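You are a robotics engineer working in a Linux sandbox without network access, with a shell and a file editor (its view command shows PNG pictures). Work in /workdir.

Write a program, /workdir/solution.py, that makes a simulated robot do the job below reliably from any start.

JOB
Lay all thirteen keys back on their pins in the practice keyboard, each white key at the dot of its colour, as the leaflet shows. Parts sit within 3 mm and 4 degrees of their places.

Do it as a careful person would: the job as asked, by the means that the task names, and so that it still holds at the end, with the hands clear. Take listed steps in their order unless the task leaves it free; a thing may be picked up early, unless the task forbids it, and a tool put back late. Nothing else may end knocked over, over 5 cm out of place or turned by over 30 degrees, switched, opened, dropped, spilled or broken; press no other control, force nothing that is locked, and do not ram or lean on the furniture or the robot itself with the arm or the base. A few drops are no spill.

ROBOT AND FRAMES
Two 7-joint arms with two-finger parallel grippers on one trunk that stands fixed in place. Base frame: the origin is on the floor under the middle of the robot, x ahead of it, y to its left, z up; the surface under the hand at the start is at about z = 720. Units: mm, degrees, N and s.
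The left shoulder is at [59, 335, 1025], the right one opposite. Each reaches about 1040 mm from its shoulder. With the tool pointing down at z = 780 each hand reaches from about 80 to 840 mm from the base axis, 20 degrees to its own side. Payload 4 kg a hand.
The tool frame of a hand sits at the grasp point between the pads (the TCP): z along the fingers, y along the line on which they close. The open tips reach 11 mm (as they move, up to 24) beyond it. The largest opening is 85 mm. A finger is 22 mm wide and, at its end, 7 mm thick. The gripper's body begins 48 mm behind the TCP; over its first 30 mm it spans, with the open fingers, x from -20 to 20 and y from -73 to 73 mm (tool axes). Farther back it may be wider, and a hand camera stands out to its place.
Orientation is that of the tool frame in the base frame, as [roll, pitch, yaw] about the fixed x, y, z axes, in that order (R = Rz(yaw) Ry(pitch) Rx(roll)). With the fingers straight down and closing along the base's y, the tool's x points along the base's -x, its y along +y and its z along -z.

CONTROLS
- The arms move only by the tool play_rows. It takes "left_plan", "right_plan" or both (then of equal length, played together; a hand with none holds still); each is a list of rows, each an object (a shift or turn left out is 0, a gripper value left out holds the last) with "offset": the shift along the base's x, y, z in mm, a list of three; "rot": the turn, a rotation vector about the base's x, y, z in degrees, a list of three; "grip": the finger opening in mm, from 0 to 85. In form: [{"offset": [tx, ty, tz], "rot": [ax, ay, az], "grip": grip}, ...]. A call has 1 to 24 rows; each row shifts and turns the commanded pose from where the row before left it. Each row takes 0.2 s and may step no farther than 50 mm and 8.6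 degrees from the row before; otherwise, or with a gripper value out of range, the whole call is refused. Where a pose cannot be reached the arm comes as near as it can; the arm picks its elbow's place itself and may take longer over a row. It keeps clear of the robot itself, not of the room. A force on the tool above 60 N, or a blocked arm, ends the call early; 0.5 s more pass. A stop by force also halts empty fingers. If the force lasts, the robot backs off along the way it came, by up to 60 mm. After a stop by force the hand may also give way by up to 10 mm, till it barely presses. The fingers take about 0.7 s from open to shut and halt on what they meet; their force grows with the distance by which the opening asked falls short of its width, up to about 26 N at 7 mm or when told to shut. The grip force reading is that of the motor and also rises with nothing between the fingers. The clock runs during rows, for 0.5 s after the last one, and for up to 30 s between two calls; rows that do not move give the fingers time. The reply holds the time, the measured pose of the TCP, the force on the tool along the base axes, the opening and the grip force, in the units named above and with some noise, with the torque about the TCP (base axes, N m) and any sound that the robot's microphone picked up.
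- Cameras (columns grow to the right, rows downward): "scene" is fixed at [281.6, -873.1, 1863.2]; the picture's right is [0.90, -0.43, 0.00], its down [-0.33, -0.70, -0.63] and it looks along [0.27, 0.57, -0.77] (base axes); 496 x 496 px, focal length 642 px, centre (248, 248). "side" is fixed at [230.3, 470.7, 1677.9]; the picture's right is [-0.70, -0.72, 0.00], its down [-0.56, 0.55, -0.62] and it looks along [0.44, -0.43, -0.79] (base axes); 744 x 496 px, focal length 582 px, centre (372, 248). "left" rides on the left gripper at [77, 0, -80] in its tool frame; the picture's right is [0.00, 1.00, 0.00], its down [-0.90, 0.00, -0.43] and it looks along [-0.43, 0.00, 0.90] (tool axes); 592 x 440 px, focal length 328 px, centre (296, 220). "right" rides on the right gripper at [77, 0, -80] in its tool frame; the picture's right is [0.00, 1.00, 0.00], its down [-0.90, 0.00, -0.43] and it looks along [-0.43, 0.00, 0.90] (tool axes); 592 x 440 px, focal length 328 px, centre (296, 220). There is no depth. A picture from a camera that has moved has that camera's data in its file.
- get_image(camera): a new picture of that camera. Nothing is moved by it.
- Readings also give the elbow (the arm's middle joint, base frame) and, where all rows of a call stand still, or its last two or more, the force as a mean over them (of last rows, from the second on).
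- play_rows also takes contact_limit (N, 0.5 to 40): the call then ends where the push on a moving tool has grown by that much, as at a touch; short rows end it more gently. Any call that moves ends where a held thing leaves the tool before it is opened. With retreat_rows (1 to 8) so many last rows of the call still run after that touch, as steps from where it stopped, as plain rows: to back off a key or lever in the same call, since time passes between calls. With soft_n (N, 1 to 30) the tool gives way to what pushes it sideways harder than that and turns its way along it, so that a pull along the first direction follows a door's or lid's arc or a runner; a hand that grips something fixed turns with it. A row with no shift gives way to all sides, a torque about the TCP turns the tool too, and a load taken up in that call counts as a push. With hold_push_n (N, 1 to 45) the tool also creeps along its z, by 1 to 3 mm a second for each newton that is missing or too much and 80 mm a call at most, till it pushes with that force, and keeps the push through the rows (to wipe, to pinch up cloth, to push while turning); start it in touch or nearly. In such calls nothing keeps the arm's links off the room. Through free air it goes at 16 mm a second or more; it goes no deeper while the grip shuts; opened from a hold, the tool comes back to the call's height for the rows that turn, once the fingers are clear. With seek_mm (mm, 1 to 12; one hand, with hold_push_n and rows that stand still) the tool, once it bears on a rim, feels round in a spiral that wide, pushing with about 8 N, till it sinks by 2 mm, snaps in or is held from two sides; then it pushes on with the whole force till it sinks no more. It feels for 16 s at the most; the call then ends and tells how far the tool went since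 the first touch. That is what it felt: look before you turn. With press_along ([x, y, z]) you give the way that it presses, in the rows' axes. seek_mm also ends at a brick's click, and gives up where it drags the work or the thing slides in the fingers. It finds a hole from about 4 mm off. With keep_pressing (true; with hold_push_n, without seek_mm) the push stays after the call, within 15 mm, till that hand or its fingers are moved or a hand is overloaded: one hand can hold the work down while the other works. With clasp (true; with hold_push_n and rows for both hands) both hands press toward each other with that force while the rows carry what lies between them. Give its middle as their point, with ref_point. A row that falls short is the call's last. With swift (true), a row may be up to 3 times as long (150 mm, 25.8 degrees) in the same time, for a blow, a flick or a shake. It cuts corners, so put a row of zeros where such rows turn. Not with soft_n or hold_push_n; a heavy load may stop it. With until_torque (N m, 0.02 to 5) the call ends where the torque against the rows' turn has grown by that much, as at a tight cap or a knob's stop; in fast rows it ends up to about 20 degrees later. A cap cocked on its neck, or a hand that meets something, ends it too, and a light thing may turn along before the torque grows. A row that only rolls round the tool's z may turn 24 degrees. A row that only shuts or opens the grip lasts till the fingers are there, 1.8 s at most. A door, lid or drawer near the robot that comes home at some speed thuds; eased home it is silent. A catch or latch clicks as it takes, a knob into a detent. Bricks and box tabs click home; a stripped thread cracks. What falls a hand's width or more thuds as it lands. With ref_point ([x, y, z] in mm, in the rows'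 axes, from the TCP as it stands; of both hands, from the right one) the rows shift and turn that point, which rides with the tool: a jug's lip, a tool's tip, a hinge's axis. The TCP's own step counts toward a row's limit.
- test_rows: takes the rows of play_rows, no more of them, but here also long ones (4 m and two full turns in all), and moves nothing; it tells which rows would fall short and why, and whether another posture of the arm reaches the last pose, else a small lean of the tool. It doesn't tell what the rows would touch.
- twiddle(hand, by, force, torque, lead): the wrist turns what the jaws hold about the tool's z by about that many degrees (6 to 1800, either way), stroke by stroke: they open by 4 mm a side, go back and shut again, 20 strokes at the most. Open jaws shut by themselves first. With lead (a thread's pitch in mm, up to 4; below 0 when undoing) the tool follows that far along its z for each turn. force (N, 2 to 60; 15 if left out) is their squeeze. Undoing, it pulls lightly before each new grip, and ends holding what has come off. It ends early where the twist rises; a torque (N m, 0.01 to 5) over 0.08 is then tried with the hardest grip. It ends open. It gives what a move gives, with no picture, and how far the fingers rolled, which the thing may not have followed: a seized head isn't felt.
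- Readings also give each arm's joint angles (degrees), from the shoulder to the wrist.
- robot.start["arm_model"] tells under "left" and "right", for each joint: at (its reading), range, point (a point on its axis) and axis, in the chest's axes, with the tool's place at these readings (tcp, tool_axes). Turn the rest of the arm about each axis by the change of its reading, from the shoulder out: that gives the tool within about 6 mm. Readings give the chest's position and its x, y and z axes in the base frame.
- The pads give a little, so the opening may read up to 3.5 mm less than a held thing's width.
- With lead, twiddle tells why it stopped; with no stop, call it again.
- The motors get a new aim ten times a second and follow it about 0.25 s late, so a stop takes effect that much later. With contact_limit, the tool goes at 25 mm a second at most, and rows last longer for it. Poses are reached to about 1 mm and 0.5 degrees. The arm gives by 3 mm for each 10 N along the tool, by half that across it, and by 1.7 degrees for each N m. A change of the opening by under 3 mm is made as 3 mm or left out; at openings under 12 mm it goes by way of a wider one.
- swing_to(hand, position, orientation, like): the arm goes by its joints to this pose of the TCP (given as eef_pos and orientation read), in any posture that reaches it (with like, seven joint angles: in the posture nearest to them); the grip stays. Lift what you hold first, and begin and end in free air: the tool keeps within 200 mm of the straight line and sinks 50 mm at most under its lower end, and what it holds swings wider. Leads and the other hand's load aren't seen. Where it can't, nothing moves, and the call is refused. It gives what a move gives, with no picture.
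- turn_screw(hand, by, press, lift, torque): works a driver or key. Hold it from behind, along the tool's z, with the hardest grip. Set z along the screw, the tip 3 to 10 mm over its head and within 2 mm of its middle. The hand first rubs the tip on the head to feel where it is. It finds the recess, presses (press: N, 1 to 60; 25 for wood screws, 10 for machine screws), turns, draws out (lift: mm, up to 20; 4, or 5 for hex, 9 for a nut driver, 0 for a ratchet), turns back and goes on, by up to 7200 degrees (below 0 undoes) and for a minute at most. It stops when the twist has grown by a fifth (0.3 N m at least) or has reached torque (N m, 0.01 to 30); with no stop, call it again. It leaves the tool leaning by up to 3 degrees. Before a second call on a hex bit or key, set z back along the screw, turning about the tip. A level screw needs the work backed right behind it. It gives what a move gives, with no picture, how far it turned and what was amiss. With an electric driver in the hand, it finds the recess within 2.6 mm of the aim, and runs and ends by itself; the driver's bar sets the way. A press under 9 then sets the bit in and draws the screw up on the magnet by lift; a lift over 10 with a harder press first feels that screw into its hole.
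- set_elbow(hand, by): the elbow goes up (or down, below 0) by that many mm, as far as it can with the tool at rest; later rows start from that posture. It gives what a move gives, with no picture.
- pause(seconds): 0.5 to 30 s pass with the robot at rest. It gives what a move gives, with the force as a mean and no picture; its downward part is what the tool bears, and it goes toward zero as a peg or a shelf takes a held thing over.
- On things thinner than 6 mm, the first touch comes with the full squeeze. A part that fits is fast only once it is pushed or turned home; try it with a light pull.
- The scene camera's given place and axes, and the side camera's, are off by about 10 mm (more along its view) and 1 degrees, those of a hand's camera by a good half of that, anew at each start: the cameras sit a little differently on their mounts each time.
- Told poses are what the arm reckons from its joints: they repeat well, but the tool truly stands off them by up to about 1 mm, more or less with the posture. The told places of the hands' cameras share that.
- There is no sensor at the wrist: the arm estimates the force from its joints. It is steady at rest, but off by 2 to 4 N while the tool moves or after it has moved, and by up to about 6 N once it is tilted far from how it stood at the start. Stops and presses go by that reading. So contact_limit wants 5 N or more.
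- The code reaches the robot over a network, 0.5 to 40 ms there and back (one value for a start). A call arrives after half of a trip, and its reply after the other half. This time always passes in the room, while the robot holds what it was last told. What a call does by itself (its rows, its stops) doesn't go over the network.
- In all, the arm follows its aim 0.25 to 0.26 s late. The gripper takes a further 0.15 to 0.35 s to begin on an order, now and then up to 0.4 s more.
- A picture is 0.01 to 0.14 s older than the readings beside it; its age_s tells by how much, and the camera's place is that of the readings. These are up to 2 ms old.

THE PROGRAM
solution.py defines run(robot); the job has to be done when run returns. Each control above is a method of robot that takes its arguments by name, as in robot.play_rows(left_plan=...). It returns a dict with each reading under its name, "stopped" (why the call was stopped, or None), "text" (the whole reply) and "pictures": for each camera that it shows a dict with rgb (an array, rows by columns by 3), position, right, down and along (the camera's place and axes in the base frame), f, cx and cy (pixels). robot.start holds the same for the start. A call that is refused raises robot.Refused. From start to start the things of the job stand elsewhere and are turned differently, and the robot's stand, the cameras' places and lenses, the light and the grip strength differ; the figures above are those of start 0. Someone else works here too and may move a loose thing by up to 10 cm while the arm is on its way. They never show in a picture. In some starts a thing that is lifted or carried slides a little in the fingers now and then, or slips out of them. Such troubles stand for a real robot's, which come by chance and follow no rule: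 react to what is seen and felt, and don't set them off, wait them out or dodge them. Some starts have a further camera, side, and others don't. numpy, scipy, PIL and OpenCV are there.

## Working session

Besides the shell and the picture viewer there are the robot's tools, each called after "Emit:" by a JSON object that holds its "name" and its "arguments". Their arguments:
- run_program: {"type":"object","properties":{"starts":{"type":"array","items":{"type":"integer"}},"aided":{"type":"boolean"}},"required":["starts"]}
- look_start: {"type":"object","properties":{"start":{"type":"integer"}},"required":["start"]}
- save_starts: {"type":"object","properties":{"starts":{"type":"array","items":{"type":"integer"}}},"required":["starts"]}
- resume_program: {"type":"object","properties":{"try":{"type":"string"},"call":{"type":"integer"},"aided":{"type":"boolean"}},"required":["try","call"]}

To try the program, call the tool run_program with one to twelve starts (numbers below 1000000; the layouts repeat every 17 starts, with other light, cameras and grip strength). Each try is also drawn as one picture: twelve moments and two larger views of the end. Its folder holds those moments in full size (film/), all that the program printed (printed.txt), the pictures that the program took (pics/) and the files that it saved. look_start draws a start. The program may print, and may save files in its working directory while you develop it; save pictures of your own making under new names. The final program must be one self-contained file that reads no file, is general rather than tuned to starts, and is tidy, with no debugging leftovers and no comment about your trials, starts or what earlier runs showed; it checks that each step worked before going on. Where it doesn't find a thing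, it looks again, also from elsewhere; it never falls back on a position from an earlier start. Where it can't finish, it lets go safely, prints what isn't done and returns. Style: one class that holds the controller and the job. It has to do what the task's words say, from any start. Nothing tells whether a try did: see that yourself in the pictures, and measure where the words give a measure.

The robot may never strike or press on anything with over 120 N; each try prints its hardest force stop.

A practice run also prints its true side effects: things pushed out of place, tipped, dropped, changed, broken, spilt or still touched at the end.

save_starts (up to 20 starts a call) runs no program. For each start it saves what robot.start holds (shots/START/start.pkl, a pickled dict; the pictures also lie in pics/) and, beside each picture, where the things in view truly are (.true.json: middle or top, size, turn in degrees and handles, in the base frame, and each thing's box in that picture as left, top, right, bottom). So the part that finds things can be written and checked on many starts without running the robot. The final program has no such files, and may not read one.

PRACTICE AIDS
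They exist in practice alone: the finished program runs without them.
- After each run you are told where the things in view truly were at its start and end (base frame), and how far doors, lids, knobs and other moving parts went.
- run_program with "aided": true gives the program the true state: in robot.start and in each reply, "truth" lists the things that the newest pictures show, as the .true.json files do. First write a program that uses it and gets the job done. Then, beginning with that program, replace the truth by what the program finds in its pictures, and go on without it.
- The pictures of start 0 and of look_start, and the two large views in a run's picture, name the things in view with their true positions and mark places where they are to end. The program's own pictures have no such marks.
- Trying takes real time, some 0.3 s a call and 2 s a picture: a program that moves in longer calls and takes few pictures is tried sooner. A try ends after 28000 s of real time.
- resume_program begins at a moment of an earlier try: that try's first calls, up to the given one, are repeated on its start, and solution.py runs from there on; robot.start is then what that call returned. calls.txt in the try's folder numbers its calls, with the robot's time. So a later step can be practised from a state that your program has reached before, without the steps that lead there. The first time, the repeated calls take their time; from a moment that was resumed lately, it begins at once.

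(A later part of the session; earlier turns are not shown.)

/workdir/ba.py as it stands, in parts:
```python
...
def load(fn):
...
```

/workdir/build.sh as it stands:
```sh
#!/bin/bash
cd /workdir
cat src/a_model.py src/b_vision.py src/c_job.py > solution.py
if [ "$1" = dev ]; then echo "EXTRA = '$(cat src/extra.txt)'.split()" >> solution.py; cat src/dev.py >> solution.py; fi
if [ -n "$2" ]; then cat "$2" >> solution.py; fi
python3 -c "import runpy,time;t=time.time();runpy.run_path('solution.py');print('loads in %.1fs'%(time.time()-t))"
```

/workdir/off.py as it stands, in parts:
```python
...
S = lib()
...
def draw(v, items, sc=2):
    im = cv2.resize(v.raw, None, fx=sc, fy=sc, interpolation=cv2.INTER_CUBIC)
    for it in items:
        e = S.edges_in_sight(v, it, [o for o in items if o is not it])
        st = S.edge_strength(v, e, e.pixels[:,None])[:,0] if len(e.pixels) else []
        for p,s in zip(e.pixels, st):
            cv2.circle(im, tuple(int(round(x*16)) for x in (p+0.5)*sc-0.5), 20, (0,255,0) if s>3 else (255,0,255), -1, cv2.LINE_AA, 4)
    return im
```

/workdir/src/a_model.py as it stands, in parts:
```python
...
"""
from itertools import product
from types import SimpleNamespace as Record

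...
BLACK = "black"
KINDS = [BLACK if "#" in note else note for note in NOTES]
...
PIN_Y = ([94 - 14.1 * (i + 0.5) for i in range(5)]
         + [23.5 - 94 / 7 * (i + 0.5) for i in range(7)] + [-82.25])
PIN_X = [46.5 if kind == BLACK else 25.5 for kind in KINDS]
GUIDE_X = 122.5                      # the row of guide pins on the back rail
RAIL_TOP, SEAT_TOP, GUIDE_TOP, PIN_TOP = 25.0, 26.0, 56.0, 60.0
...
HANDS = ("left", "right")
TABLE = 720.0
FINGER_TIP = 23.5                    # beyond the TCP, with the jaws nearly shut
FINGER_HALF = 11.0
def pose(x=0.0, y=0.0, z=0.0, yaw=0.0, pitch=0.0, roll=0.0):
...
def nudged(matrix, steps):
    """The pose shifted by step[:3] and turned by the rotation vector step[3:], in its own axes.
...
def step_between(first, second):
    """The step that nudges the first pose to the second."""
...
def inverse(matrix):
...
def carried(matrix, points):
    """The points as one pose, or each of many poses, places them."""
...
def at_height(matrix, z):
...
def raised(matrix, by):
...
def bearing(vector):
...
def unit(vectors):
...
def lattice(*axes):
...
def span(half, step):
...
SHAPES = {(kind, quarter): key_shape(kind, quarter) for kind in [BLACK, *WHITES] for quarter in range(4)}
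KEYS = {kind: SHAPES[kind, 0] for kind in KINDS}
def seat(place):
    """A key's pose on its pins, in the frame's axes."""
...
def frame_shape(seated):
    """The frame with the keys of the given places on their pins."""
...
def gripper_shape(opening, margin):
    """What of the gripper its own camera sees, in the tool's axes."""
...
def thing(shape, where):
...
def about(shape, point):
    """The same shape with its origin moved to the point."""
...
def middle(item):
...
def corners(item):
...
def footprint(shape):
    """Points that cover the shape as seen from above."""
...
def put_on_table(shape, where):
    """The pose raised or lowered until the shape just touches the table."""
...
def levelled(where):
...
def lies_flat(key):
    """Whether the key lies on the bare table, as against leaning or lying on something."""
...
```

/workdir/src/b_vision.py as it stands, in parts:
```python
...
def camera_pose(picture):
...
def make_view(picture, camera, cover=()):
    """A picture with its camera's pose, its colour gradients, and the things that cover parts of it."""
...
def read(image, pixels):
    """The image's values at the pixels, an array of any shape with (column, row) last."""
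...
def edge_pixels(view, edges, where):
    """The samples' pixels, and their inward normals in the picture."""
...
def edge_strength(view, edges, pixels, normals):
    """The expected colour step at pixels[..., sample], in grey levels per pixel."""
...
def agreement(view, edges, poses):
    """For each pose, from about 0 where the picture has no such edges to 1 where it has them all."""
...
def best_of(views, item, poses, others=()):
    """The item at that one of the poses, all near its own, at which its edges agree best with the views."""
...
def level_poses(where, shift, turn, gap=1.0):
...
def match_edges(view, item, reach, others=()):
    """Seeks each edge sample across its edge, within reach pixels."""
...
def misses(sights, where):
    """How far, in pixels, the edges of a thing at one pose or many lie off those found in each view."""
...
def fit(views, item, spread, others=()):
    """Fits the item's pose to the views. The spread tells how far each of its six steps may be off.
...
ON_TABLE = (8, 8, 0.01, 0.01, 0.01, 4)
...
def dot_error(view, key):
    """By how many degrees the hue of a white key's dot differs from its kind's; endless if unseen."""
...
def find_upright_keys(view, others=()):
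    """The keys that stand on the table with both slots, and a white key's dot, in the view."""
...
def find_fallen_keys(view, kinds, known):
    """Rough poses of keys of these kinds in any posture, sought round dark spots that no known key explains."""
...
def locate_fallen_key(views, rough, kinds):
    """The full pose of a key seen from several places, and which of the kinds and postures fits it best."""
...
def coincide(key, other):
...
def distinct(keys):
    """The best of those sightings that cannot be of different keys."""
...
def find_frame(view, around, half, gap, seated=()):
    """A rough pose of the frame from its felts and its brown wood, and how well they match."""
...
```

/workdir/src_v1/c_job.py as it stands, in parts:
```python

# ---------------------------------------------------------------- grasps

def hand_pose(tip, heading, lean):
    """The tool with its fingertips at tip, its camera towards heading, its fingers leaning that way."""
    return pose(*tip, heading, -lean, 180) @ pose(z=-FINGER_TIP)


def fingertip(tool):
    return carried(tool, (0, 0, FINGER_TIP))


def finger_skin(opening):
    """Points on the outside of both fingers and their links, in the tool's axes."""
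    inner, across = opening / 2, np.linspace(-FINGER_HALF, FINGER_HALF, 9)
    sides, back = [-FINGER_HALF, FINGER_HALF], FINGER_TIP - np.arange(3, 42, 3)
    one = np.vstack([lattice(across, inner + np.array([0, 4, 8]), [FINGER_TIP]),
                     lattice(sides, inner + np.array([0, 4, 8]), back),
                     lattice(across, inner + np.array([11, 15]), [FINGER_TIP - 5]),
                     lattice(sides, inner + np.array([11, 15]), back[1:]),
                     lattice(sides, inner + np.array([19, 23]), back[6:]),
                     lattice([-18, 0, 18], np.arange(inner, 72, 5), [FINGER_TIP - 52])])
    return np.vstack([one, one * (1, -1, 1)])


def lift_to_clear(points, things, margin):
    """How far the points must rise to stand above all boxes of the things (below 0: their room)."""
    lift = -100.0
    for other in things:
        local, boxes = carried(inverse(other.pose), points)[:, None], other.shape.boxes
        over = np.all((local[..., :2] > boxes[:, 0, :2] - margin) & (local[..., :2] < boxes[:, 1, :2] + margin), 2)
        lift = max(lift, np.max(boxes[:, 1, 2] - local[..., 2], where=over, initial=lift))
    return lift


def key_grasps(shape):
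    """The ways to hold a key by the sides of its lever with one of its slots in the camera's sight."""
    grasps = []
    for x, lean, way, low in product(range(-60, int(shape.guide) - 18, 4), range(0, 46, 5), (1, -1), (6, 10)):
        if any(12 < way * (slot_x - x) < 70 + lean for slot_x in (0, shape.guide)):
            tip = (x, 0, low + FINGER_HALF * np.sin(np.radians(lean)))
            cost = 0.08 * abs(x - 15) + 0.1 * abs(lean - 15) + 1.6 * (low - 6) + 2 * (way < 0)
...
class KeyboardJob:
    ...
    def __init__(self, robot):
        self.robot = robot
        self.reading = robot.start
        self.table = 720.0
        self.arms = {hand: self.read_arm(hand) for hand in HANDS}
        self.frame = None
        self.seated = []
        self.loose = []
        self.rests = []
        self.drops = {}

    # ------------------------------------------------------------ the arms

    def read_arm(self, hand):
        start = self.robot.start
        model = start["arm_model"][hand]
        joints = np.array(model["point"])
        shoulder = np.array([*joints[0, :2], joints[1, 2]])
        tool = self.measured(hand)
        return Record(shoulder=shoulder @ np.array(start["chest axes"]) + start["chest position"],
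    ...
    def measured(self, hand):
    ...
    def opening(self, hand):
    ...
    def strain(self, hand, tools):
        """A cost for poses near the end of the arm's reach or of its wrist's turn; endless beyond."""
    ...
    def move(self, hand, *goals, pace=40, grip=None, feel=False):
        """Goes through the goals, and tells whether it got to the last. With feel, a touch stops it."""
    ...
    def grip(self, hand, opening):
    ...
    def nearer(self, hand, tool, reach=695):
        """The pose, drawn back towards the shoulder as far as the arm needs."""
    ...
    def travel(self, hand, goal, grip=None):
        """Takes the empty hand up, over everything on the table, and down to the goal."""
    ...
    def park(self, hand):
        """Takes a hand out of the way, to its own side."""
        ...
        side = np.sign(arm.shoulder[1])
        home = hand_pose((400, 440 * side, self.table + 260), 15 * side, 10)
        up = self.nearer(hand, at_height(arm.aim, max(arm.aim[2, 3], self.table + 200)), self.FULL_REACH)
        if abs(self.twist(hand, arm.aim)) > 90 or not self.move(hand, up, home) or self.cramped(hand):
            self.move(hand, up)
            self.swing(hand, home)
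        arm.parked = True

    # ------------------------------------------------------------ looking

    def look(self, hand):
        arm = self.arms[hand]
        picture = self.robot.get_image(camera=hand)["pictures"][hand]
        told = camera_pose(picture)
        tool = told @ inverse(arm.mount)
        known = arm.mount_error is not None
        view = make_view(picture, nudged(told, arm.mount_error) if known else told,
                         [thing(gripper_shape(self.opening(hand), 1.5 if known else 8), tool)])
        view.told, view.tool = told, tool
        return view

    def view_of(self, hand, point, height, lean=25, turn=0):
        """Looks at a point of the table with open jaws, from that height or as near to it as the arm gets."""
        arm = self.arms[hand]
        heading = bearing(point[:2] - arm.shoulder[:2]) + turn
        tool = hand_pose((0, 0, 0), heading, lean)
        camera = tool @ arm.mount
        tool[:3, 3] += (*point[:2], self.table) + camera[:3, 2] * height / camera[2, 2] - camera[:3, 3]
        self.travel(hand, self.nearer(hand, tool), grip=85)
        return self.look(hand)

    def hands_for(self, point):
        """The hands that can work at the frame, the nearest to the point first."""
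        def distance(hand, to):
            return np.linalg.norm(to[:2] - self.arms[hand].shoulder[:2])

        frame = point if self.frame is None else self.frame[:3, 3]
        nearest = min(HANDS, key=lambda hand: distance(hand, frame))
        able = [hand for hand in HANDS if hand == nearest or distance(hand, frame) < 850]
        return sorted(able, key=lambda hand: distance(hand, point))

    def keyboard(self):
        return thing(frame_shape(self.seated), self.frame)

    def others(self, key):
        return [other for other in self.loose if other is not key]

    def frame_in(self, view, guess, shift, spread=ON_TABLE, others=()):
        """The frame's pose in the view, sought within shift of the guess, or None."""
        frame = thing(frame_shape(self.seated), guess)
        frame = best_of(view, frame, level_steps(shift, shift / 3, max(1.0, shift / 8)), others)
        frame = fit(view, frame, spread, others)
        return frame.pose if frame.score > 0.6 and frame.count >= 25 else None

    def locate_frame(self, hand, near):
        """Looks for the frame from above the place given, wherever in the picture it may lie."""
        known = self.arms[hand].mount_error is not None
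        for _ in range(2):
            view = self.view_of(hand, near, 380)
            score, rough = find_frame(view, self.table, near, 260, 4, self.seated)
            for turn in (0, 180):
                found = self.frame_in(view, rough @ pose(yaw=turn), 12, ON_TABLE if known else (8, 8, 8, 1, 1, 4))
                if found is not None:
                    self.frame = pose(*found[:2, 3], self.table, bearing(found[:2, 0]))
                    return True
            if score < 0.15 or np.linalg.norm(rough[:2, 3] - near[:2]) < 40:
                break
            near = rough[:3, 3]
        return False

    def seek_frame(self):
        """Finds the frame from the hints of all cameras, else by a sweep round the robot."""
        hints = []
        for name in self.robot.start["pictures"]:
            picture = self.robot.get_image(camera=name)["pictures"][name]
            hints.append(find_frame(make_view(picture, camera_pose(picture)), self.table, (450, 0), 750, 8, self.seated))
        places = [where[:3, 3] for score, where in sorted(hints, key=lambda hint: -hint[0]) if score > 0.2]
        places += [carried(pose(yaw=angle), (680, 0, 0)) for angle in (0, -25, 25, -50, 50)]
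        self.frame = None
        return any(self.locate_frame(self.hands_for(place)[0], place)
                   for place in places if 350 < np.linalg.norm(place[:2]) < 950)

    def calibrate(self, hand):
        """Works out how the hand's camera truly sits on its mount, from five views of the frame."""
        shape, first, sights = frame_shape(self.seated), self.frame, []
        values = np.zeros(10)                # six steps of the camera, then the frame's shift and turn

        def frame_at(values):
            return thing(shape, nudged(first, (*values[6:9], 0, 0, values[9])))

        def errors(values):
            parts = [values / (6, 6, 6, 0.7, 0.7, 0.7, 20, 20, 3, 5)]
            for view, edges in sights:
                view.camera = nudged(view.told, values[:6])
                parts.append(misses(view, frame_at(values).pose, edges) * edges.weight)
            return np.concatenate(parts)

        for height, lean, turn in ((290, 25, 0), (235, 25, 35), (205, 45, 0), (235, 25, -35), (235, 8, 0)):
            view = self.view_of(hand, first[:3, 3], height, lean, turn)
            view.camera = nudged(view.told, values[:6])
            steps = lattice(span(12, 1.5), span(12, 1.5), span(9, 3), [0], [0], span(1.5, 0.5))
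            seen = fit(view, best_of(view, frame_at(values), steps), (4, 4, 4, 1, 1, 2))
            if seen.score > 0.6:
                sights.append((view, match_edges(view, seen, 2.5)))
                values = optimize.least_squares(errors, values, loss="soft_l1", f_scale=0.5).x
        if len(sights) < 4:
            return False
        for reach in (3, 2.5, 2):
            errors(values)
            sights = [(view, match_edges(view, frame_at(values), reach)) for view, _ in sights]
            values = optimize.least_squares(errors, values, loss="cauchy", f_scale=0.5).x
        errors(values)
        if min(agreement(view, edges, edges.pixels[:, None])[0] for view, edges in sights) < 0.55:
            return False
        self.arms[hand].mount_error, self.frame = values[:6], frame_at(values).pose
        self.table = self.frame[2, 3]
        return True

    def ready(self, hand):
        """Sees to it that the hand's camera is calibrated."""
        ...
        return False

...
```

```bash
cd /workdir && python3 - <<'E'
old=open('src_v1/c_job.py').read()
arms=old[old.index("    # ------------------------------------------------------------ the arms"):old.index("    # ------------------------------------------------------------ looking")]
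arms=arms.replace("self.table","TABLE")
head='''

# ---------------------------------------------------------------- grasps

def hand_pose(tip, heading, lean):
    """The tool with its fingertips at tip, its camera towards heading, its fingers leaning that way."""
    return pose(*tip, heading, -lean, 180) @ pose(z=-FINGER_TIP)


def finger_skin(opening):
    """Points on the outside of both fingers and their links, in the tool's axes."""
    inner, across = opening / 2, np.linspace(-FINGER_HALF, FINGER_HALF, 9)
    sides, back = [-FINGER_HALF, FINGER_HALF], FINGER_TIP - np.arange(3, 42, 3)
    one = np.vstack([lattice(across, inner + np.array([0, 4, 8]), [FINGER_TIP]),
                     lattice(sides, inner + np.array([0, 4, 8]), back),
                     lattice(across, inner + np.array([11, 15]), [FINGER_TIP - 5]),
                     lattice(sides, inner + np.array([11, 15]), back[1:]),
                     lattice(sides, inner + np.array([19, 23]), back[6:]),
                     lattice([-18, 0, 18], np.arange(inner, 72, 5), [FINGER_TIP - 52])])
    return np.vstack([one, one * (1, -1, 1)])


def hand_skin(opening):
    """The same for the whole hand, with its camera and the wrist."""
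    ring = np.exp(2j * np.pi * np.arange(24) / 24)
    rings = [np.c_[radius * ring.real, radius * ring.imag, np.full(24, -back)]
             for back in range(76, 230, 9) for radius in [40 if back < 130 else 52]]
    return np.vstack([finger_skin(opening), lattice([-20, 20], span(72, 8), range(-72, -35, 9)), *rings,
                      lattice(range(55, 106, 10), span(27, 9), [-68])])


def lift_to_clear(points, things, margin):
    """How far the points must rise to stand above all boxes of the things (below 0: their room)."""
    lift = -100.0
    for other in things:
        local, boxes = carried(inverse(other.pose), points), other.shape.boxes
        near = np.all((local > boxes[:, 0].min(0) - (margin, margin, 99)) & (local < boxes[:, 1].max(0) + margin), 1)
        local = local[near][:, None]
        over = np.all((local[..., :2] > boxes[:, 0, :2] - margin) & (local[..., :2] < boxes[:, 1, :2] + margin), 2)
        lift = max(lift, np.max(boxes[:, 1, 2] - local[..., 2], where=over, initial=lift))
    return lift


def lever_grasps(shape):
    """The ways to hold a key by the sides of its lever; an upright one with a slot in the camera's sight."""
    tools, costs = [], []
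    places = range(24 if shape.quarter else -60, int(shape.guide) - 18, 4)
    for x, lean, way, depth in product(places, range(0, 46, 5), (1, -1), (min(12, shape.height - 2), 8)):
        if shape.quarter or any(12 < way * (slot_x - x) < 70 + lean for slot_x in (0, shape.guide)):
            tip = (x, 0, shape.height - depth + FINGER_HALF * np.sin(np.radians(lean)))
            tools.append(hand_pose(tip, 90 - 90 * way, lean))
            costs.append(0.08 * abs(x - 15) + 0.1 * abs(lean - 15) + 1.6 * (12 - depth) + 2 * (way < 0))
    return Record(tools=np.array(tools), costs=np.array(costs))


def rolling_grasps(shape):
    """The ways to roll a fallen key: grasp, width held, roll about its length, sidestep on the way in, cost.

    A key on its side is held by the two ends of its button, so that both fingers stay above it when
    it stands again. A key on its back is tipped onto its side first.
    """
    if shape.quarter == 2:
        return [(hand_pose((x, 0, shape.height - 7), heading, 0), shape.width, roll, 0, 0.1 * x)
                for x, heading, roll in product((24, 44), (0, 180), (-42, 42))]
    side, ways = shape.quarter - 2, []
    for slant, roll, cost in ((10, 76, 1), (15, 77, 0), (20, 76, 3), (50, 80, 5), (55, 80, 3), (60, 82, 3)):
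        angle = np.radians(slant)
        z = shape.height / 2 - 5 + FINGER_HALF * np.sin(angle)
        y = shape.width / 2 + min(FINGER_HALF * np.cos(angle), (shape.height - z) / np.tan(angle))
        heading, lean = (90 * side, -slant) if slant < 45 else (-90 * side, slant)
        ways.append((hand_pose((0, side * y, z), heading, lean), 18, side * roll, 4 * side, cost))
    return ways


def rolled(key, angle):
    """The key's pose after a roll about the middle of its lever."""
    return key.pose @ pose(z=key.shape.height / 2, roll=angle) @ pose(z=-key.shape.height / 2)


GRASPS = {name: lever_grasps(shape) for name, shape in SHAPES.items()}


# ---------------------------------------------------------------- the job

class KeyboardJob:
    """Moves the arms, keeps track of the frame and the keys, and lays the keys one by one."""

    CARRY = PIN_TOP + 22             # a carried key's underside above the table
    HOVER = PIN_TOP + 8              # the same, right over its pins
    FULL_REACH = 724                 # from the shoulder to the wrist
    TOUCH = 8                        # N

    def __init__(self, robot):
        self.robot = robot
        self.reading = robot.start
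        self.arms = {hand: self.read_arm(hand) for hand in HANDS}
        self.frame = None            # the frame's pose
        self.row = None              # axes along the row in which the frame and the keys lie
        self.border = None           # lines round the part of the table that they first took up
        self.seated = []             # places whose keys sit on their pins
        self.loose = []              # the other keys, as last seen
        self.lost = 0                # how many keys a whole survey did not find
        self.failures = 0            # since the last key was seated
        self.chance = np.random.default_rng(0)
        self.drops = {}

'''
rest='''    # ------------------------------------------------------------ looking

    def look(self, hand):
        arm = self.arms[hand]
        picture = self.robot.get_image(camera=hand)["pictures"][hand]
        told = camera_pose(picture)
        tool = told @ inverse(arm.mount)
        known = arm.mount_error is not None
        view = make_view(picture, nudged(told, arm.mount_error) if known else told,
                         [thing(gripper_shape(self.opening(hand), 1.5 if known else 8), tool)])
        view.told, view.tool = told, tool
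        return view

    def view_of(self, hand, point, height, lean=25, turn=0):
        """Looks at a point of the table with open jaws, from that height or as near to it as the arm gets."""
        arm = self.arms[hand]
        heading = bearing(point[:2] - arm.shoulder[:2]) + turn
        tool = hand_pose((0, 0, 0), heading, lean)
        camera = tool @ arm.mount
        tool[:3, 3] += (*point[:2], TABLE) + camera[:3, 2] * height / camera[2, 2] - camera[:3, 3]
        self.travel(hand, self.nearer(hand, tool), grip=85)
        return self.look(hand)

    def hands_for(self, point):
        """The hands that can work at the frame, the nearest to the point first."""
        def distance(hand, to):
            return np.linalg.norm(to[:2] - self.arms[hand].shoulder[:2])

        frame = point if self.frame is None else self.frame[:3, 3]
        nearest = min(HANDS, key=lambda hand: distance(hand, frame))
        able = [hand for hand in HANDS if hand == nearest or distance(hand, frame) < 850]
        return sorted(able, key=lambda hand: distance(hand, point))

    def keyboard(self):
        return thing(frame_shape(self.seated), self.frame)

    def others(self, key):
        return [other for other in self.loose if other is not key]

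    def around(self, key):
        return [self.keyboard(), *self.others(key)]

    def frame_in(self, view, guess, shift, spread=ON_TABLE, others=()):
        """The frame's pose in the view, sought within shift of the guess, or None."""
        frame = thing(frame_shape(self.seated), guess)
        frame = best_of([view], frame, level_poses(guess, shift, shift / 3, max(1.0, shift / 8)), others)
        frame = fit([view], frame, spread, others)
        return frame.pose if frame.score > 0.6 and frame.count >= 25 else None

    def locate_frame(self, hand, near):
        """Looks for the frame from above the place given, wherever in the picture it may lie."""
        known = self.arms[hand].mount_error is not None
        for _ in range(2):
            view = self.view_of(hand, near, 380)
            score, rough = find_frame(view, near, 260, 4, self.seated)
            for turn in (0, 180):
                found = self.frame_in(view, rough @ pose(yaw=turn), 12, ON_TABLE if known else (8, 8, 8, 1, 1, 4))
                if found is not None:
                    self.frame = at_height(levelled(found), TABLE)
                    return True
            if score < 0.15 or np.linalg.norm(rough[:2, 3] - near[:2]) < 40:
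                break
            near = rough[:3, 3]
        return False

    def seek_frame(self):
        """Finds the frame where it last was, else from the hints of all cameras, else by a sweep round the robot."""
        if self.frame is not None and self.locate_frame(self.hands_for(self.frame[:3, 3])[0], self.frame[:3, 3]):
            return True
        self.frame, hints = None, []
        for hand in HANDS:
            self.park(hand)
        for name in self.robot.start["pictures"]:
            if name not in HANDS:
                picture = self.robot.get_image(camera=name)["pictures"][name]
                hints.append(find_frame(make_view(picture, camera_pose(picture)), (450, 0), 750, 8, self.seated))
        places = [where[:3, 3] for score, where in sorted(hints, key=lambda hint: -hint[0]) if score > 0.2]
        places += [carried(pose(yaw=angle), (680, 0, 0)) for angle in (0, -25, 25, -50, 50)]
        return any(self.locate_frame(self.hands_for(place)[0], place)
                   for place in places if 350 < np.linalg.norm(place[:2]) < 950)

    def calibrate(self, hand):
        """Works out how the hand's camera truly sits on its mount, from five views of the frame."""
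        shape, first, sights = frame_shape(self.seated), self.frame, []
        values = np.zeros(9)                 # six steps of the camera, then the frame's shift and turn

        def frame_at(values):
            return thing(shape, first @ pose(*values[6:8], 0, values[8]))

        def errors(values):
            for view, _ in sights:
                view.camera = nudged(view.told, values[:6])
            weight = np.concatenate([edges.weight for _, edges in sights])
            return np.r_[values / (6, 6, 6, 0.7, 0.7, 0.7, 20, 20, 5), misses(sights, frame_at(values).pose) * weight]

        for height, lean, turn in ((290, 25, 0), (235, 25, 35), (205, 45, 0), (235, 25, -35), (235, 8, 0)):
            view = self.view_of(hand, first[:3, 3], height, lean, turn)
            view.camera = nudged(view.told, values[:6])
            steps = lattice(span(12, 2), span(12, 2), span(9, 3), [0], [0], span(1.5, 0.75))
            seen = best_of([view], frame_at(values), nudged(frame_at(values).pose, steps))
            seen = fit([view], seen, (4, 4, 4, 1, 1, 2))
            if seen.score > 0.6:
                sights.append((view, match_edges(view, seen, 2.5)))
                values = optimize.least_squares(errors, values, loss="soft_l1", f_scale=0.5).x
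        if len(sights) < 4:
            return False
        for reach in (3, 2.5, 2):
            errors(values)
            sights = [(view, match_edges(view, frame_at(values), reach)) for view, _ in sights]
            values = optimize.least_squares(errors, values, loss="cauchy", f_scale=0.5).x
        errors(values)
        if min(agreement(view, edges, frame_at(values).pose[None])[0] for view, edges in sights) < 0.55:
            return False
        self.arms[hand].mount_error, self.frame = values[:6], frame_at(values).pose
        return True

    def ready(self, hand):
        """Sees to it that the hand's camera is calibrated."""
        for _ in range(3):
            if self.arms[hand].mount_error is not None or self.calibrate(hand):
                return True
            self.locate_frame(hand, self.frame[:3, 3])
        return False

    def missing(self):
        """The kinds of the keys that are neither seated nor known to lie loose, once for each key."""
        kinds = [kind for place, kind in enumerate(KINDS) if place not in self.seated]
        for key in sorted(self.loose, key=lambda key: key.shape.quarter):
            alike = [kind for kind in kinds if (kind == BLACK) == (key.shape.kind == BLACK)]
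            if alike:
                kinds.remove(key.shape.kind if key.shape.kind in alike else alike[0])
        return kinds

    def note_keys(self, view):
        """Strikes out the loose keys that are no longer where the view should show them, and enters new ones."""
        for key in self.loose:
            seen = fit([view], key, (1.5, 1.5, 0.5, 0.5, 0.3, 1), self.around(key))
            if seen.share > 0.5 and seen.score < 0.65:
                self.loose = self.others(key)
        done = [KINDS[place] for place in self.seated if KINDS[place] != BLACK]
        for key in find_upright_keys(view, [self.keyboard()]):
            on_frame = np.all(np.abs(carried(inverse(self.frame), middle(key))[:2]) < (144, 110))
            if not on_frame and key.shape.kind not in done:
                self.loose = distinct([*self.loose, key])

    def note_fallen_keys(self, hand, view):
        """Looks closely, from three sides, at whatever in the view may be a missing key."""
        known = [thing(KEYS[KINDS[place]], self.frame @ seat(place)) for place in self.seated]
        kinds = {kind == BLACK: kind for kind in self.missing()}.values()
        tried = []
        for rough in find_fallen_keys(view, kinds, known + self.loose):
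            black = rough.shape.kind == BLACK
            wanted = {kind for kind in self.missing() if (kind == BLACK) == black}
            if not wanted or len(tried) == 3 or any(coincide(rough, other) for other in tried):
                continue
            tried.append(rough)
            outward = unit(middle(rough) - self.arms[hand].shoulder) * (1, 1, 0)
            views = [view] + [self.view_of(hand, middle(rough) + side * rough.pose[:3, 1] - 45 * outward, 290)
                              for side in (70, -70)]
            key = locate_fallen_key(views, rough, sorted(wanted))
            if key.merit > 0.65 and not any(coincide(key, other) for other in known + self.loose):
                if key.shape.quarter == 0 and lies_flat(key):
                    key.pose = at_height(levelled(key.pose), TABLE)
                self.loose.append(key)

    def search_at(self, point, fallen=True):
        hand = self.hands_for(point)[0]
        if self.ready(hand):
            view = self.view_of(hand, point - 45 * unit(point - self.arms[hand].shoulder), 370)
            self.note_keys(view)
            if fallen and self.missing():
                self.note_fallen_keys(hand, view)

    def search_near(self, point):
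        """Looks at a place where something has changed, and round it while a key is missing."""
        self.search_at(point)
        for shift in ((0, 130, 0), (0, -130, 0), (110, 0, 0), (-110, 0, 0)):
            if len(self.missing()) > self.lost:
                self.search_at(point + self.row[:3, :3] @ shift)

    def survey(self):
        """Looks over the table on both sides of the frame, ever further out, until no key is missing."""
        rounds = [[(0, 260), (0, 460), (0, -320)], [(0, -220), (0, -450), (0, 360), (0, 0), (0, 580)],
                  [(ahead, aside) for ahead in (130, -100) for aside in (470, 230, 0, -230, -450)]]
        for stops in rounds:
            points = [carried(self.row, (ahead, aside, 0)) for ahead, aside in stops]
            for point in sorted(points, key=lambda point: self.arms[self.hands_for(point)[0]].parked):
                if self.missing():
                    self.search_at(point, fallen=stops is not rounds[0] or self.border is not None)
        self.lost = len(self.missing())

    def take_stock(self):
        """Finds all keys, and notes the part of the table that is known to be clear of other things."""
        centre = self.frame[:3, 3]
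        askew = (bearing(self.frame[:2, 0]) - bearing(centre) + 45) % 90 - 45
        self.row = pose(*centre, bearing(centre) + askew)
        self.survey()
        taken = np.vstack([corners(item) for item in (self.keyboard(), *self.loose)])
        self.border = spatial.ConvexHull(taken[:, :2]).equations

    def outside(self, points):
        """How far the points lie beyond that part of the table."""
        return np.max(points[..., :2] @ self.border[:, :2].T + self.border[:, 2], axis=-1)

    # ------------------------------------------------------------ planning

    def drop_height(self, place, grasps):
        """How far above its seat a key must be let go, in each grasp, for the fingers to clear its neighbours."""
        skin, frame = finger_skin(KEYS[KINDS[place]].width + 6), [thing(frame_shape(self.seated), np.eye(4))]
        return np.array([max(lift_to_clear(points, frame, 2.0) + 1.5, 1.0) for points in carried(seat(place) @ grasps, skin)])

    def plan_grasp(self, key, around, goal, extra=0.0):
        """The best hand, grasp and opening to take the key and bring it over the goal, or None."""
        grasps = GRASPS[key.shape.kind, key.shape.quarter]
        options = []
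        for hand in self.hands_for(middle(key)):
            costs = grasps.costs + extra + self.chance.uniform(0, 5 * self.failures, len(grasps.costs))
            for where in (key.pose, goal):
                costs += self.strain(hand, at_height(where, TABLE + self.CARRY) @ grasps.tools)
                costs += self.strain(hand, where @ grasps.tools)
            options += [(costs[i], hand, i) for i in np.flatnonzero(np.isfinite(costs))]
        for play in (12, 6):
            skin = finger_skin(key.shape.width + play)
            for cost, hand, i in sorted(options):
                points = carried(key.pose @ grasps.tools[i], skin)
                if points[:, 2].min() > TABLE + 0.5 and lift_to_clear(points, around, 1.5) < -1:
                    return Record(hand=hand, grasp=grasps.tools[i], width=key.shape.width, play=play,
                                  sidestep=0, goal=goal, cost=cost)
        return None

    def plan_lay(self, key, around, place):
        """The way to bring an upright key straight to its pins, or None."""
        situation = (place, *self.seated)
        if situation not in self.drops:
            self.drops[situation] = self.drop_height(place, GRASPS[KINDS[place], 0].tools)
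        drops = self.drops[situation]
        return self.plan_grasp(key, around, self.frame @ seat(place),
                               np.where(drops < 22, drops + 2 * np.maximum(drops - 15, 0), np.inf))

    def plan_roll(self, key, around):
        """The way to roll a fallen key towards upright where it lies, or None if there is no room or reach."""
        options = []
        for (grasp, width, roll, sidestep, cost), shift in product(rolling_grasps(key.shape), span(12, 6)):
            goal = put_on_table(key.shape, rolled(thing(key.shape, levelled(key.pose) @ pose(y=shift)), roll))
            tools = np.array([key.pose @ pose(y=sidestep), goal, raised(key.pose, self.CARRY), raised(goal, 50)]) @ grasp
            for hand in self.hands_for(middle(key)):
                total = cost + abs(shift) / 6 + self.strain(hand, tools).sum() + self.chance.uniform(0, 3 * self.failures)
                options.append(Record(hand=hand, grasp=grasp, width=width, play=8, sidestep=sidestep, goal=goal,
                                      roll=roll, cost=total, tools=tools[:2]))
        for plan in sorted((plan for plan in options if np.isfinite(plan.cost)), key=lambda plan: plan.cost):
            points = carried(plan.tools, hand_skin(plan.width + plan.play)).reshape(-1, 3)
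            floor = TABLE + np.where(self.outside(points) > 25, 70, 0)
            body = carried(plan.goal, footprint(key.shape) + (0, 0, 1))
            if np.all(points[:, 2] > floor - 1) and lift_to_clear(np.vstack([points, body]), around, 3) < -3:
                return plan
        return None

    def free_spots(self, key, around):
        """Poses for the key on the clear part of the table, apart from all else; the roomiest first."""
        taken = spatial.cKDTree(np.vstack([carried(other.pose, footprint(other.shape)) for other in around])[:, :2])
        steps = lattice(span(90, 30), span(640, 8), [0], [0], [0], [0, 180])
        spots = nudged(put_on_table(key.shape, self.row), steps)
        points = carried(spots, footprint(key.shape))
        inside = self.outside(points).max(1) < 4
        spots, room = spots[inside], taken.query(points[inside][..., :2])[0].min(1)
        costs = np.linalg.norm(spots[:, :2, 3] - key.pose[:2, 3], axis=1) / 40 - np.minimum(room, 36)
        return [spots[i] for i in np.argsort(costs) if room[i] > 13]

    def plan_relay(self, key, suits):
        """The way to move the key to a free spot that suits what is to follow, or None."""
        around = self.around(key)
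        for spot in self.free_spots(key, around)[:400]:
            if suits(thing(key.shape, spot), around):
                plan = self.plan_grasp(key, around, spot)
                if plan:
                    return plan
        return None

    def candidates(self, place):
        """The loose keys that may belong to a place: upright ones first, black ones from left to right."""
        kind = KINDS[place]
        way = np.sign(self.frame[:2, 1] @ self.row[:2, 1])
        keys = [key for key in self.loose if key.shape.kind == kind or key.shape.quarter and BLACK not in (kind, key.shape.kind)]
        return sorted(keys, key=lambda key: (key.shape.quarter > 0, -way * middle(key) @ self.row[:3, 1]))

    # ------------------------------------------------------------ handling a key

    def holding(self, hand):
        """Whether a key is still between the fingers."""
        if self.opening(hand) < 6:
            self.arms[hand].held = None
        return self.arms[hand].held is not None

    def take(self, key, plan):
        """Shuts the fingers on a key. A last look on the way down tells whether it still lies there."""
        hand, arm, around = plan.hand, self.arms[plan.hand], self.around(key)
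        above = at_height(key.pose, max(key.pose[2, 3] + 60, TABLE + self.CARRY + 10))
        if not (self.ready(hand) and self.travel(hand, above @ plan.grasp, grip=plan.width + plan.play)):
            return False
        view = self.look(hand)
        seen = fit([view], best_of([view], key, level_poses(key.pose, 5, 2), around), ON_TABLE, around)
        self.loose = self.others(key)
        if seen.score < 0.7:
            return False
        key.pose = seen.pose
        tool, beside = (key.pose @ pose(y=y) @ plan.grasp for y in (-plan.sidestep / 6, plan.sidestep))
        if self.move(hand, raised(beside, 36), pace=25) and self.move(hand, beside, tool, feel=True):
            self.grip(hand, 0)
            if abs(self.opening(hand) - plan.width) < 3.5 or not lies_flat(key) and self.opening(hand) > 8:
                x, _, z, _, pitch, _ = step_between(key.pose @ plan.grasp, self.measured(hand))
                arm.held = thing(key.shape, inverse(nudged(plan.grasp, (x, 0, z, 0, pitch, 0))))
                return True
        self.let_go(hand, plan.width + plan.play)
        return False

    def let_go(self, hand, opening):
        self.grip(hand, opening)
        self.arms[hand].held = None
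        self.move(hand, raised(self.arms[hand].aim, 50), pace=15)

    def bring(self, hand, *poses, **how):
        """Takes the held key through the poses, and tells whether it got there."""
        grasp = inverse(self.arms[hand].held.pose)
        arrived = self.move(hand, *(where @ grasp for where in poses), **how)
        return self.holding(hand) and arrived

    def carry(self, hand, goal):
        """Lifts the held key clear of everything and brings it over the goal."""
        arm = self.arms[hand]
        now = arm.aim @ arm.held.pose
        height = max(TABLE + self.CARRY, now[2, 3] + TABLE + PIN_TOP + 10 - corners(thing(arm.held.shape, now))[:, 2].min())
        return (self.bring(hand, at_height(now, height), pace=20)
                and self.bring(hand, at_height(goal, height), at_height(goal, TABLE + self.CARRY), pace=30))

    def check_hold(self, hand, view):
        """Measures how the key now sits in the fingers, and tells whether it could."""
        held = self.arms[hand].held
        pinch = carried(inverse(held.pose), (0, 0, FINGER_TIP - 6))
        before = thing(about(held.shape, pinch), view.tool @ held.pose @ pose(*pinch))
        seen = fit([view], before, (1.5, 0.7, 1, 0.2, 0.5, 0.5))
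        if seen.score < 0.9:
            slides = nudged(before.pose, lattice(span(20, 1), [-1, 0, 1], span(8, 2), [0], span(14, 2), [0]))
            slid = fit([view], best_of([view], before, slides), (2, 0.7, 2, 0.2, 2, 0.5))
            seen = slid if slid.score > seen.score + 0.05 else seen
        if seen.score > 0.7:
            held.pose = inverse(view.tool) @ seen.pose @ pose(*-pinch)
        return seen.score > 0.7

    def set_down(self, hand, spot):
        """Puts the held key on the table at the spot, and lets it go once it is down."""
        arm = self.arms[hand]
        width = self.opening(hand)
        if self.carry(hand, spot):
            self.check_hold(hand, self.look(hand))
            self.bring(hand, raised(spot, 40), pace=20)
        if self.holding(hand):
            self.bring(hand, put_on_table(arm.held.shape, spot), feel=True)
        self.let_go(hand, width + 8)

    def on_pins(self, place, key):
        """Whether both pins of the place have entered the slots of a key at that pose."""
        mouths = carried(inverse(self.frame) @ key, [(0, 0, 0), (GUIDE_X - PIN_X[place], 0, 0)])
        pins = [(PIN_X[place], PIN_Y[place]), (GUIDE_X, PIN_Y[place])]
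        return np.all(np.abs(mouths[:, :2] - pins) < (6, 4)) and np.all(mouths[:, 2] < (PIN_TOP - 7, GUIDE_TOP - 4))

    def lower_onto_pins(self, hand, place):
        """Lowers the held key over its two pins, and tells whether they went in."""
        arm = self.arms[hand]
        for _ in range(3):
            if not self.carry(hand, self.frame @ seat(place)):
                return False
            view = self.look(hand)
            if not self.check_hold(hand, view):
                return False
            key = thing(arm.held.shape, view.tool @ arm.held.pose)
            found = self.frame_in(view, self.frame, 3, (1.5, 1.5, 0.5, 0.1, 0.1, 0.3), [key])
            drop = self.drop_height(place, inverse(arm.held.pose)[None])[0]
            if found is None or drop > 25:
                return False
            self.frame = at_height(levelled(found), TABLE)
            goal = self.frame @ seat(place)
            if self.bring(hand, at_height(goal, TABLE + self.HOVER), pace=10):
                self.bring(hand, raised(goal, drop), feel=True)
            if not self.holding(hand):
                return False
            view = self.look(hand)
            if self.check_hold(hand, view) and self.on_pins(place, view.tool @ arm.held.pose):
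                return True
        return False

    def sits(self, view, place):
        """Whether the view shows the right key home on the pins of a place."""
        nominal = thing(KEYS[KINDS[place]], self.frame @ seat(place))
        around = [thing(frame_shape([other for other in self.seated if other != place]), self.frame)]
        seen = fit([view], nominal, (0.7, 0.7, 2, 0.5, 1.5, 0.7), around)
        error = step_between(nominal.pose, seen.pose)
        return seen.score > 0.75 and np.all(np.abs(error) < (3, 2.5, 4, 4, 2.5, 2)) and not 28 < dot_error(view, seen) < np.inf

    def inspect(self, places):
        """Looks at the frame and keeps as seated only those of the places whose keys are seen to be home."""
        hand = min(self.hands_for(self.frame[:3, 3]), key=lambda hand: self.arms[hand].parked)
        doubtful = list(places)
        for height, aside in ((330, 0), (290, -40)):
            if doubtful and self.ready(hand):
                view = self.view_of(hand, carried(self.frame, (0, aside, 0)) - 35 * self.row[:3, 0], height)
                found = self.frame_in(view, self.frame, 4)
                if found is None and not self.seek_frame():
                    return False
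                self.frame = self.frame if found is None else found
                doubtful = [place for place in doubtful if not self.sits(view, place)]
        self.seated = sorted({*self.seated, *places} - {*doubtful})
        return not doubtful

    def lay(self, key, plan, place):
        """Takes a key to its pins. One that will not go on is put back where it was."""
        hand = plan.hand
        if not self.take(key, plan):
            return False
        if self.lower_onto_pins(hand, place):
            self.let_go(hand, plan.width + 6)
        elif self.holding(hand):
            self.set_down(hand, key.pose)
            self.seek_frame()
            return False
        over_frame = np.all(np.abs(carried(inverse(self.frame), self.measured(hand)[:3, 3])[:2]) < (144, 110))
        return over_frame and self.inspect([place])

    def relay(self, key, plan):
        """Moves a key to another spot on the table."""
        if not self.take(key, plan):
            return False
        self.set_down(plan.hand, plan.goal)
        return True

    def roll(self, key, plan):
        """Lifts a fallen key a little, rolls it about its length and sets it down again."""
        hand = plan.hand
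        if not self.take(key, plan):
            return False
        shift = plan.goal[:3, 3] - rolled(key, plan.roll)[:3, 3]
        turning = [raised(pose(*share * shift) @ rolled(key, share * plan.roll), 12) for share in np.linspace(0, 1, 14)]
        done = self.bring(hand, *turning, pace=8) and self.bring(hand, plan.goal, feel=True)
        if self.holding(hand) and not done:
            now = self.arms[hand].aim @ self.arms[hand].held.pose
            self.bring(hand, put_on_table(key.shape, now), feel=True)
        self.let_go(hand, plan.width + plan.play)
        return done

    # ------------------------------------------------------------ the whole job

    def next_action(self):
        """What to do next: a key that lies on something goes to the table; else the first open place is served."""
        for key in self.loose:
            plan = None if lies_flat(key) else self.plan_relay(key, lambda moved, around: True)
            if plan:
                return self.relay, key, plan
        for place in (place for place in range(len(NOTES)) if place not in self.seated):
            for key in filter(lies_flat, self.candidates(place)):
                if key.shape.quarter:
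                    action, planner = self.roll, self.plan_roll
                else:
                    action, planner = partial(self.lay, place=place), partial(self.plan_lay, place=place)
                plan = planner(key, self.around(key))
                if plan is None:
                    action, plan = self.relay, self.plan_relay(key, planner)
                if plan:
                    return action, key, plan
        return None

    def act(self, action, key, plan):
        """Does one action, and looks for the key afterwards unless it has ended on its pins."""
        before = len(self.seated)
        done = action(key, plan)
        self.failures = 0 if len(self.seated) > before else self.failures + (not done)
        if len(self.seated) == before and self.frame is not None:
            self.search_near(self.measured(plan.hand)[:3, 3] if done or not self.arms[plan.hand].parked else middle(key))
            if len(self.missing()) > self.lost:
                self.survey()

    def work(self):
        if not self.seek_frame():
            return
        self.take_stock()
        fresh_looks = 0
        for _ in range(5 * len(NOTES)):
            if len(self.seated) == len(NOTES) and self.inspect(self.seated):
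                return
            step = None if self.frame is None else self.next_action()
            if step:
                self.act(*step)
            elif fresh_looks < 2 and self.seek_frame():
                fresh_looks += 1
                self.inspect(self.seated)
                self.loose = []
                self.survey()
            else:
                return

    def run(self):
        try:
            self.work()
        finally:
            for hand in HANDS:
                self.park(hand)
            left = [note for place, note in enumerate(NOTES) if place not in self.seated]
            print("Not laid on their pins: " + ", ".join(left) if left else "All thirteen keys sit on their pins.")


def run(robot):
    KeyboardJob(robot).run()
'''
open('src/c_job.py','w').write(head+arms+rest)
s=open('src/a_model.py').read()
s=s.replace("from itertools import product\n","from functools import partial\nfrom itertools import product\n")
open('src/a_model.py','w').write(s)
o=open('off.py').read()
o=o.replace("""        st = S.edge_strength(v, e, e.pixels[:,None])[:,0] if len(e.pixels) else []
        for p,s in zip(e.pixels, st):""","""        px, nr = S.edge_pixels(v, e, it.pose)
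        for p,s in zip(px, S.edge_strength(v, e, px, nr)):""")
open('off.py','w').write(o)
E
cat shots/0/*left*.true.json | head -c 900; ls shots/0 shots/0/pics 2>/dev/null; ./build.sh final
```

```text
shots/0:
pics
start.pkl

shots/0/pics:
000_left.json
000_left.png
000_left.true.json
000_right.json
000_right.png
000_right.true.json
000_scene.json
000_scene.png
000_scene.true.json
000_side.json
000_side.png
000_side.true.json
loads in 1.3scat: 'shots/0/*left*.true.json': No such file or directory
```

```bash
cd /workdir && python3 - <<'E'
import json
d=json.load(open('shots/0/pics/000_scene.true.json'))
print(type(d), len(d))
for x in (d if isinstance(d,list) else d['things']): print(str(x)[:230])
E
cat summ.py | head -30
```

```text
<class 'dict'> 2
{'name': 'keyboard frame', 'centre': [653.0, -43.0, 750.0], 'size': [220.0, 288.0, 60.0], 'yaw': -96.0, 'tilt': 0, 'foot_top_z': [720.0, 780.0], 'box': [162, 202, 315, 313]}
{'name': 'white key', 'centre': [755.0, 334.0, 734.0], 'size': [22.0, 250.0, 28.0], 'yaw': -92.0, 'tilt': 0, 'foot_top_z': [720.0, 748.0], 'box': [204, 125, 256, 146]}
{'name': 'black key', 'centre': [721.0, 146.0, 735.0], 'size': [12.0, 200.0, 31.0], 'yaw': -94.0, 'tilt': 0, 'foot_top_z': [720.0, 751.0], 'box': [211, 178, 268, 198]}
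{'name': 'white key', 'centre': [675.0, -375.0, 734.0], 'size': [22.0, 250.0, 28.0], 'yaw': -94.0, 'tilt': 0, 'foot_top_z': [720.0, 748.0], 'box': [256, 347, 375, 398]}
{'name': 'black key', 'centre': [743.0, -276.0, 735.0], 'size': [12.0, 200.0, 31.0], 'yaw': -95.0, 'tilt': 0, 'foot_top_z': [720.0, 751.0], 'box': [277, 302, 366, 338]}
{'name': 'white key', 'centre': [664.0, 99.0, 734.0], 'size': [22.0, 250.0, 28.0], 'yaw': -96.0, 'tilt': 0, 'foot_top_z': [720.0, 748.0], 'box': [166, 197, 267, 229]}
{'name': 'white key', 'centre': [665.0, -467.0, 734.0], 'size': [22.0, 250.0, 28.0], 'yaw': -104.0, 'tilt': 0, 'foot_top_z': [720.0, 748.0], 'box': [270, 393, 399, 431]}
{'name': 'black key', 'centre': [769.0, 470.0, 735.0], 'size': [12.0, 200.0, 31.0], 'yaw': -122.0, 'tilt': 0, 'foot_top_z': [720.0, 751.0], 'box': [217, 108, 234, 117]}
{'name': 'white key', 'centre': [697.0, 256.0, 734.0], 'size': [22.0, 250.0, 28.0], 'yaw': -94.0, 'tilt': 0, 'foot_top_z': [720.0, 748.0], 'box': [155, 151, 250, 177]}
{'name': 'black key', 'centre': [706.0, 298.0, 735.0], 'size': [12.0, 200.0, 31.0], 'yaw': -95.0, 'tilt': 0, 'foot_top_z': [720.0, 751.0], 'box': [207, 143, 237, 158]}
{'name': 'white key', 'centre': [723.0, -224.0, 734.0], 'size': [22.0, 250.0, 28.0], 'yaw': -96.0, 'tilt': 0, 'foot_top_z': [720.0, 748.0], 'box': [245, 286, 357, 327]}
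{'name': 'black key', 'centre': [672.0, -409.0, 735.0], 'size': [12.0, 200.0, 31.0], 'yaw': -95.0, 'tilt': 0, 'foot_top_z': [720.0, 751.0], 'box': [275, 365, 371, 406]}
{'name': 'white key', 'centre': [646.0, 200.0, 734.0], 'size': [22.0, 250.0, 28.0], 'yaw': -90.0, 'tilt': 0, 'foot_top_z': [720.0, 748.0], 'box': [210, 169, 241, 187]}
{'name': 'white key', 'centre': [679.0, -315.0, 734.0], 'size': [22.0, 250.0, 28.0], 'yaw': -92.0, 'tilt': 0, 'foot_top_z': [720.0, 748.0], 'box': [246, 320, 361, 374]}
import json,glob,pickle,sys
for s in range(17):
    th={}
    for f in glob.glob(f'shots/{s}/pics/*.true.json'):
        for t in json.load(open(f))['things']:
            th[(t['name'],tuple(t['centre']))]=t
    d=pickle.load(open(f'shots/{s}/start.pkl','rb'))
    print('start',s,d['left_eef_pos'],d['right_eef_pos'],d['left_orientation'],d['right_orientation'],d['chest position'],[ (k,v['rgb'].shape[:2],v['f']) for k,v in d['pictures'].items()])
    for k,t in sorted(th.items(),key=lambda kv:kv[1]['centre'][1]):
        print('    ',t['name'],t['centre'],t['size'],t['yaw'],t['tilt'],t['foot_top_z'])
```

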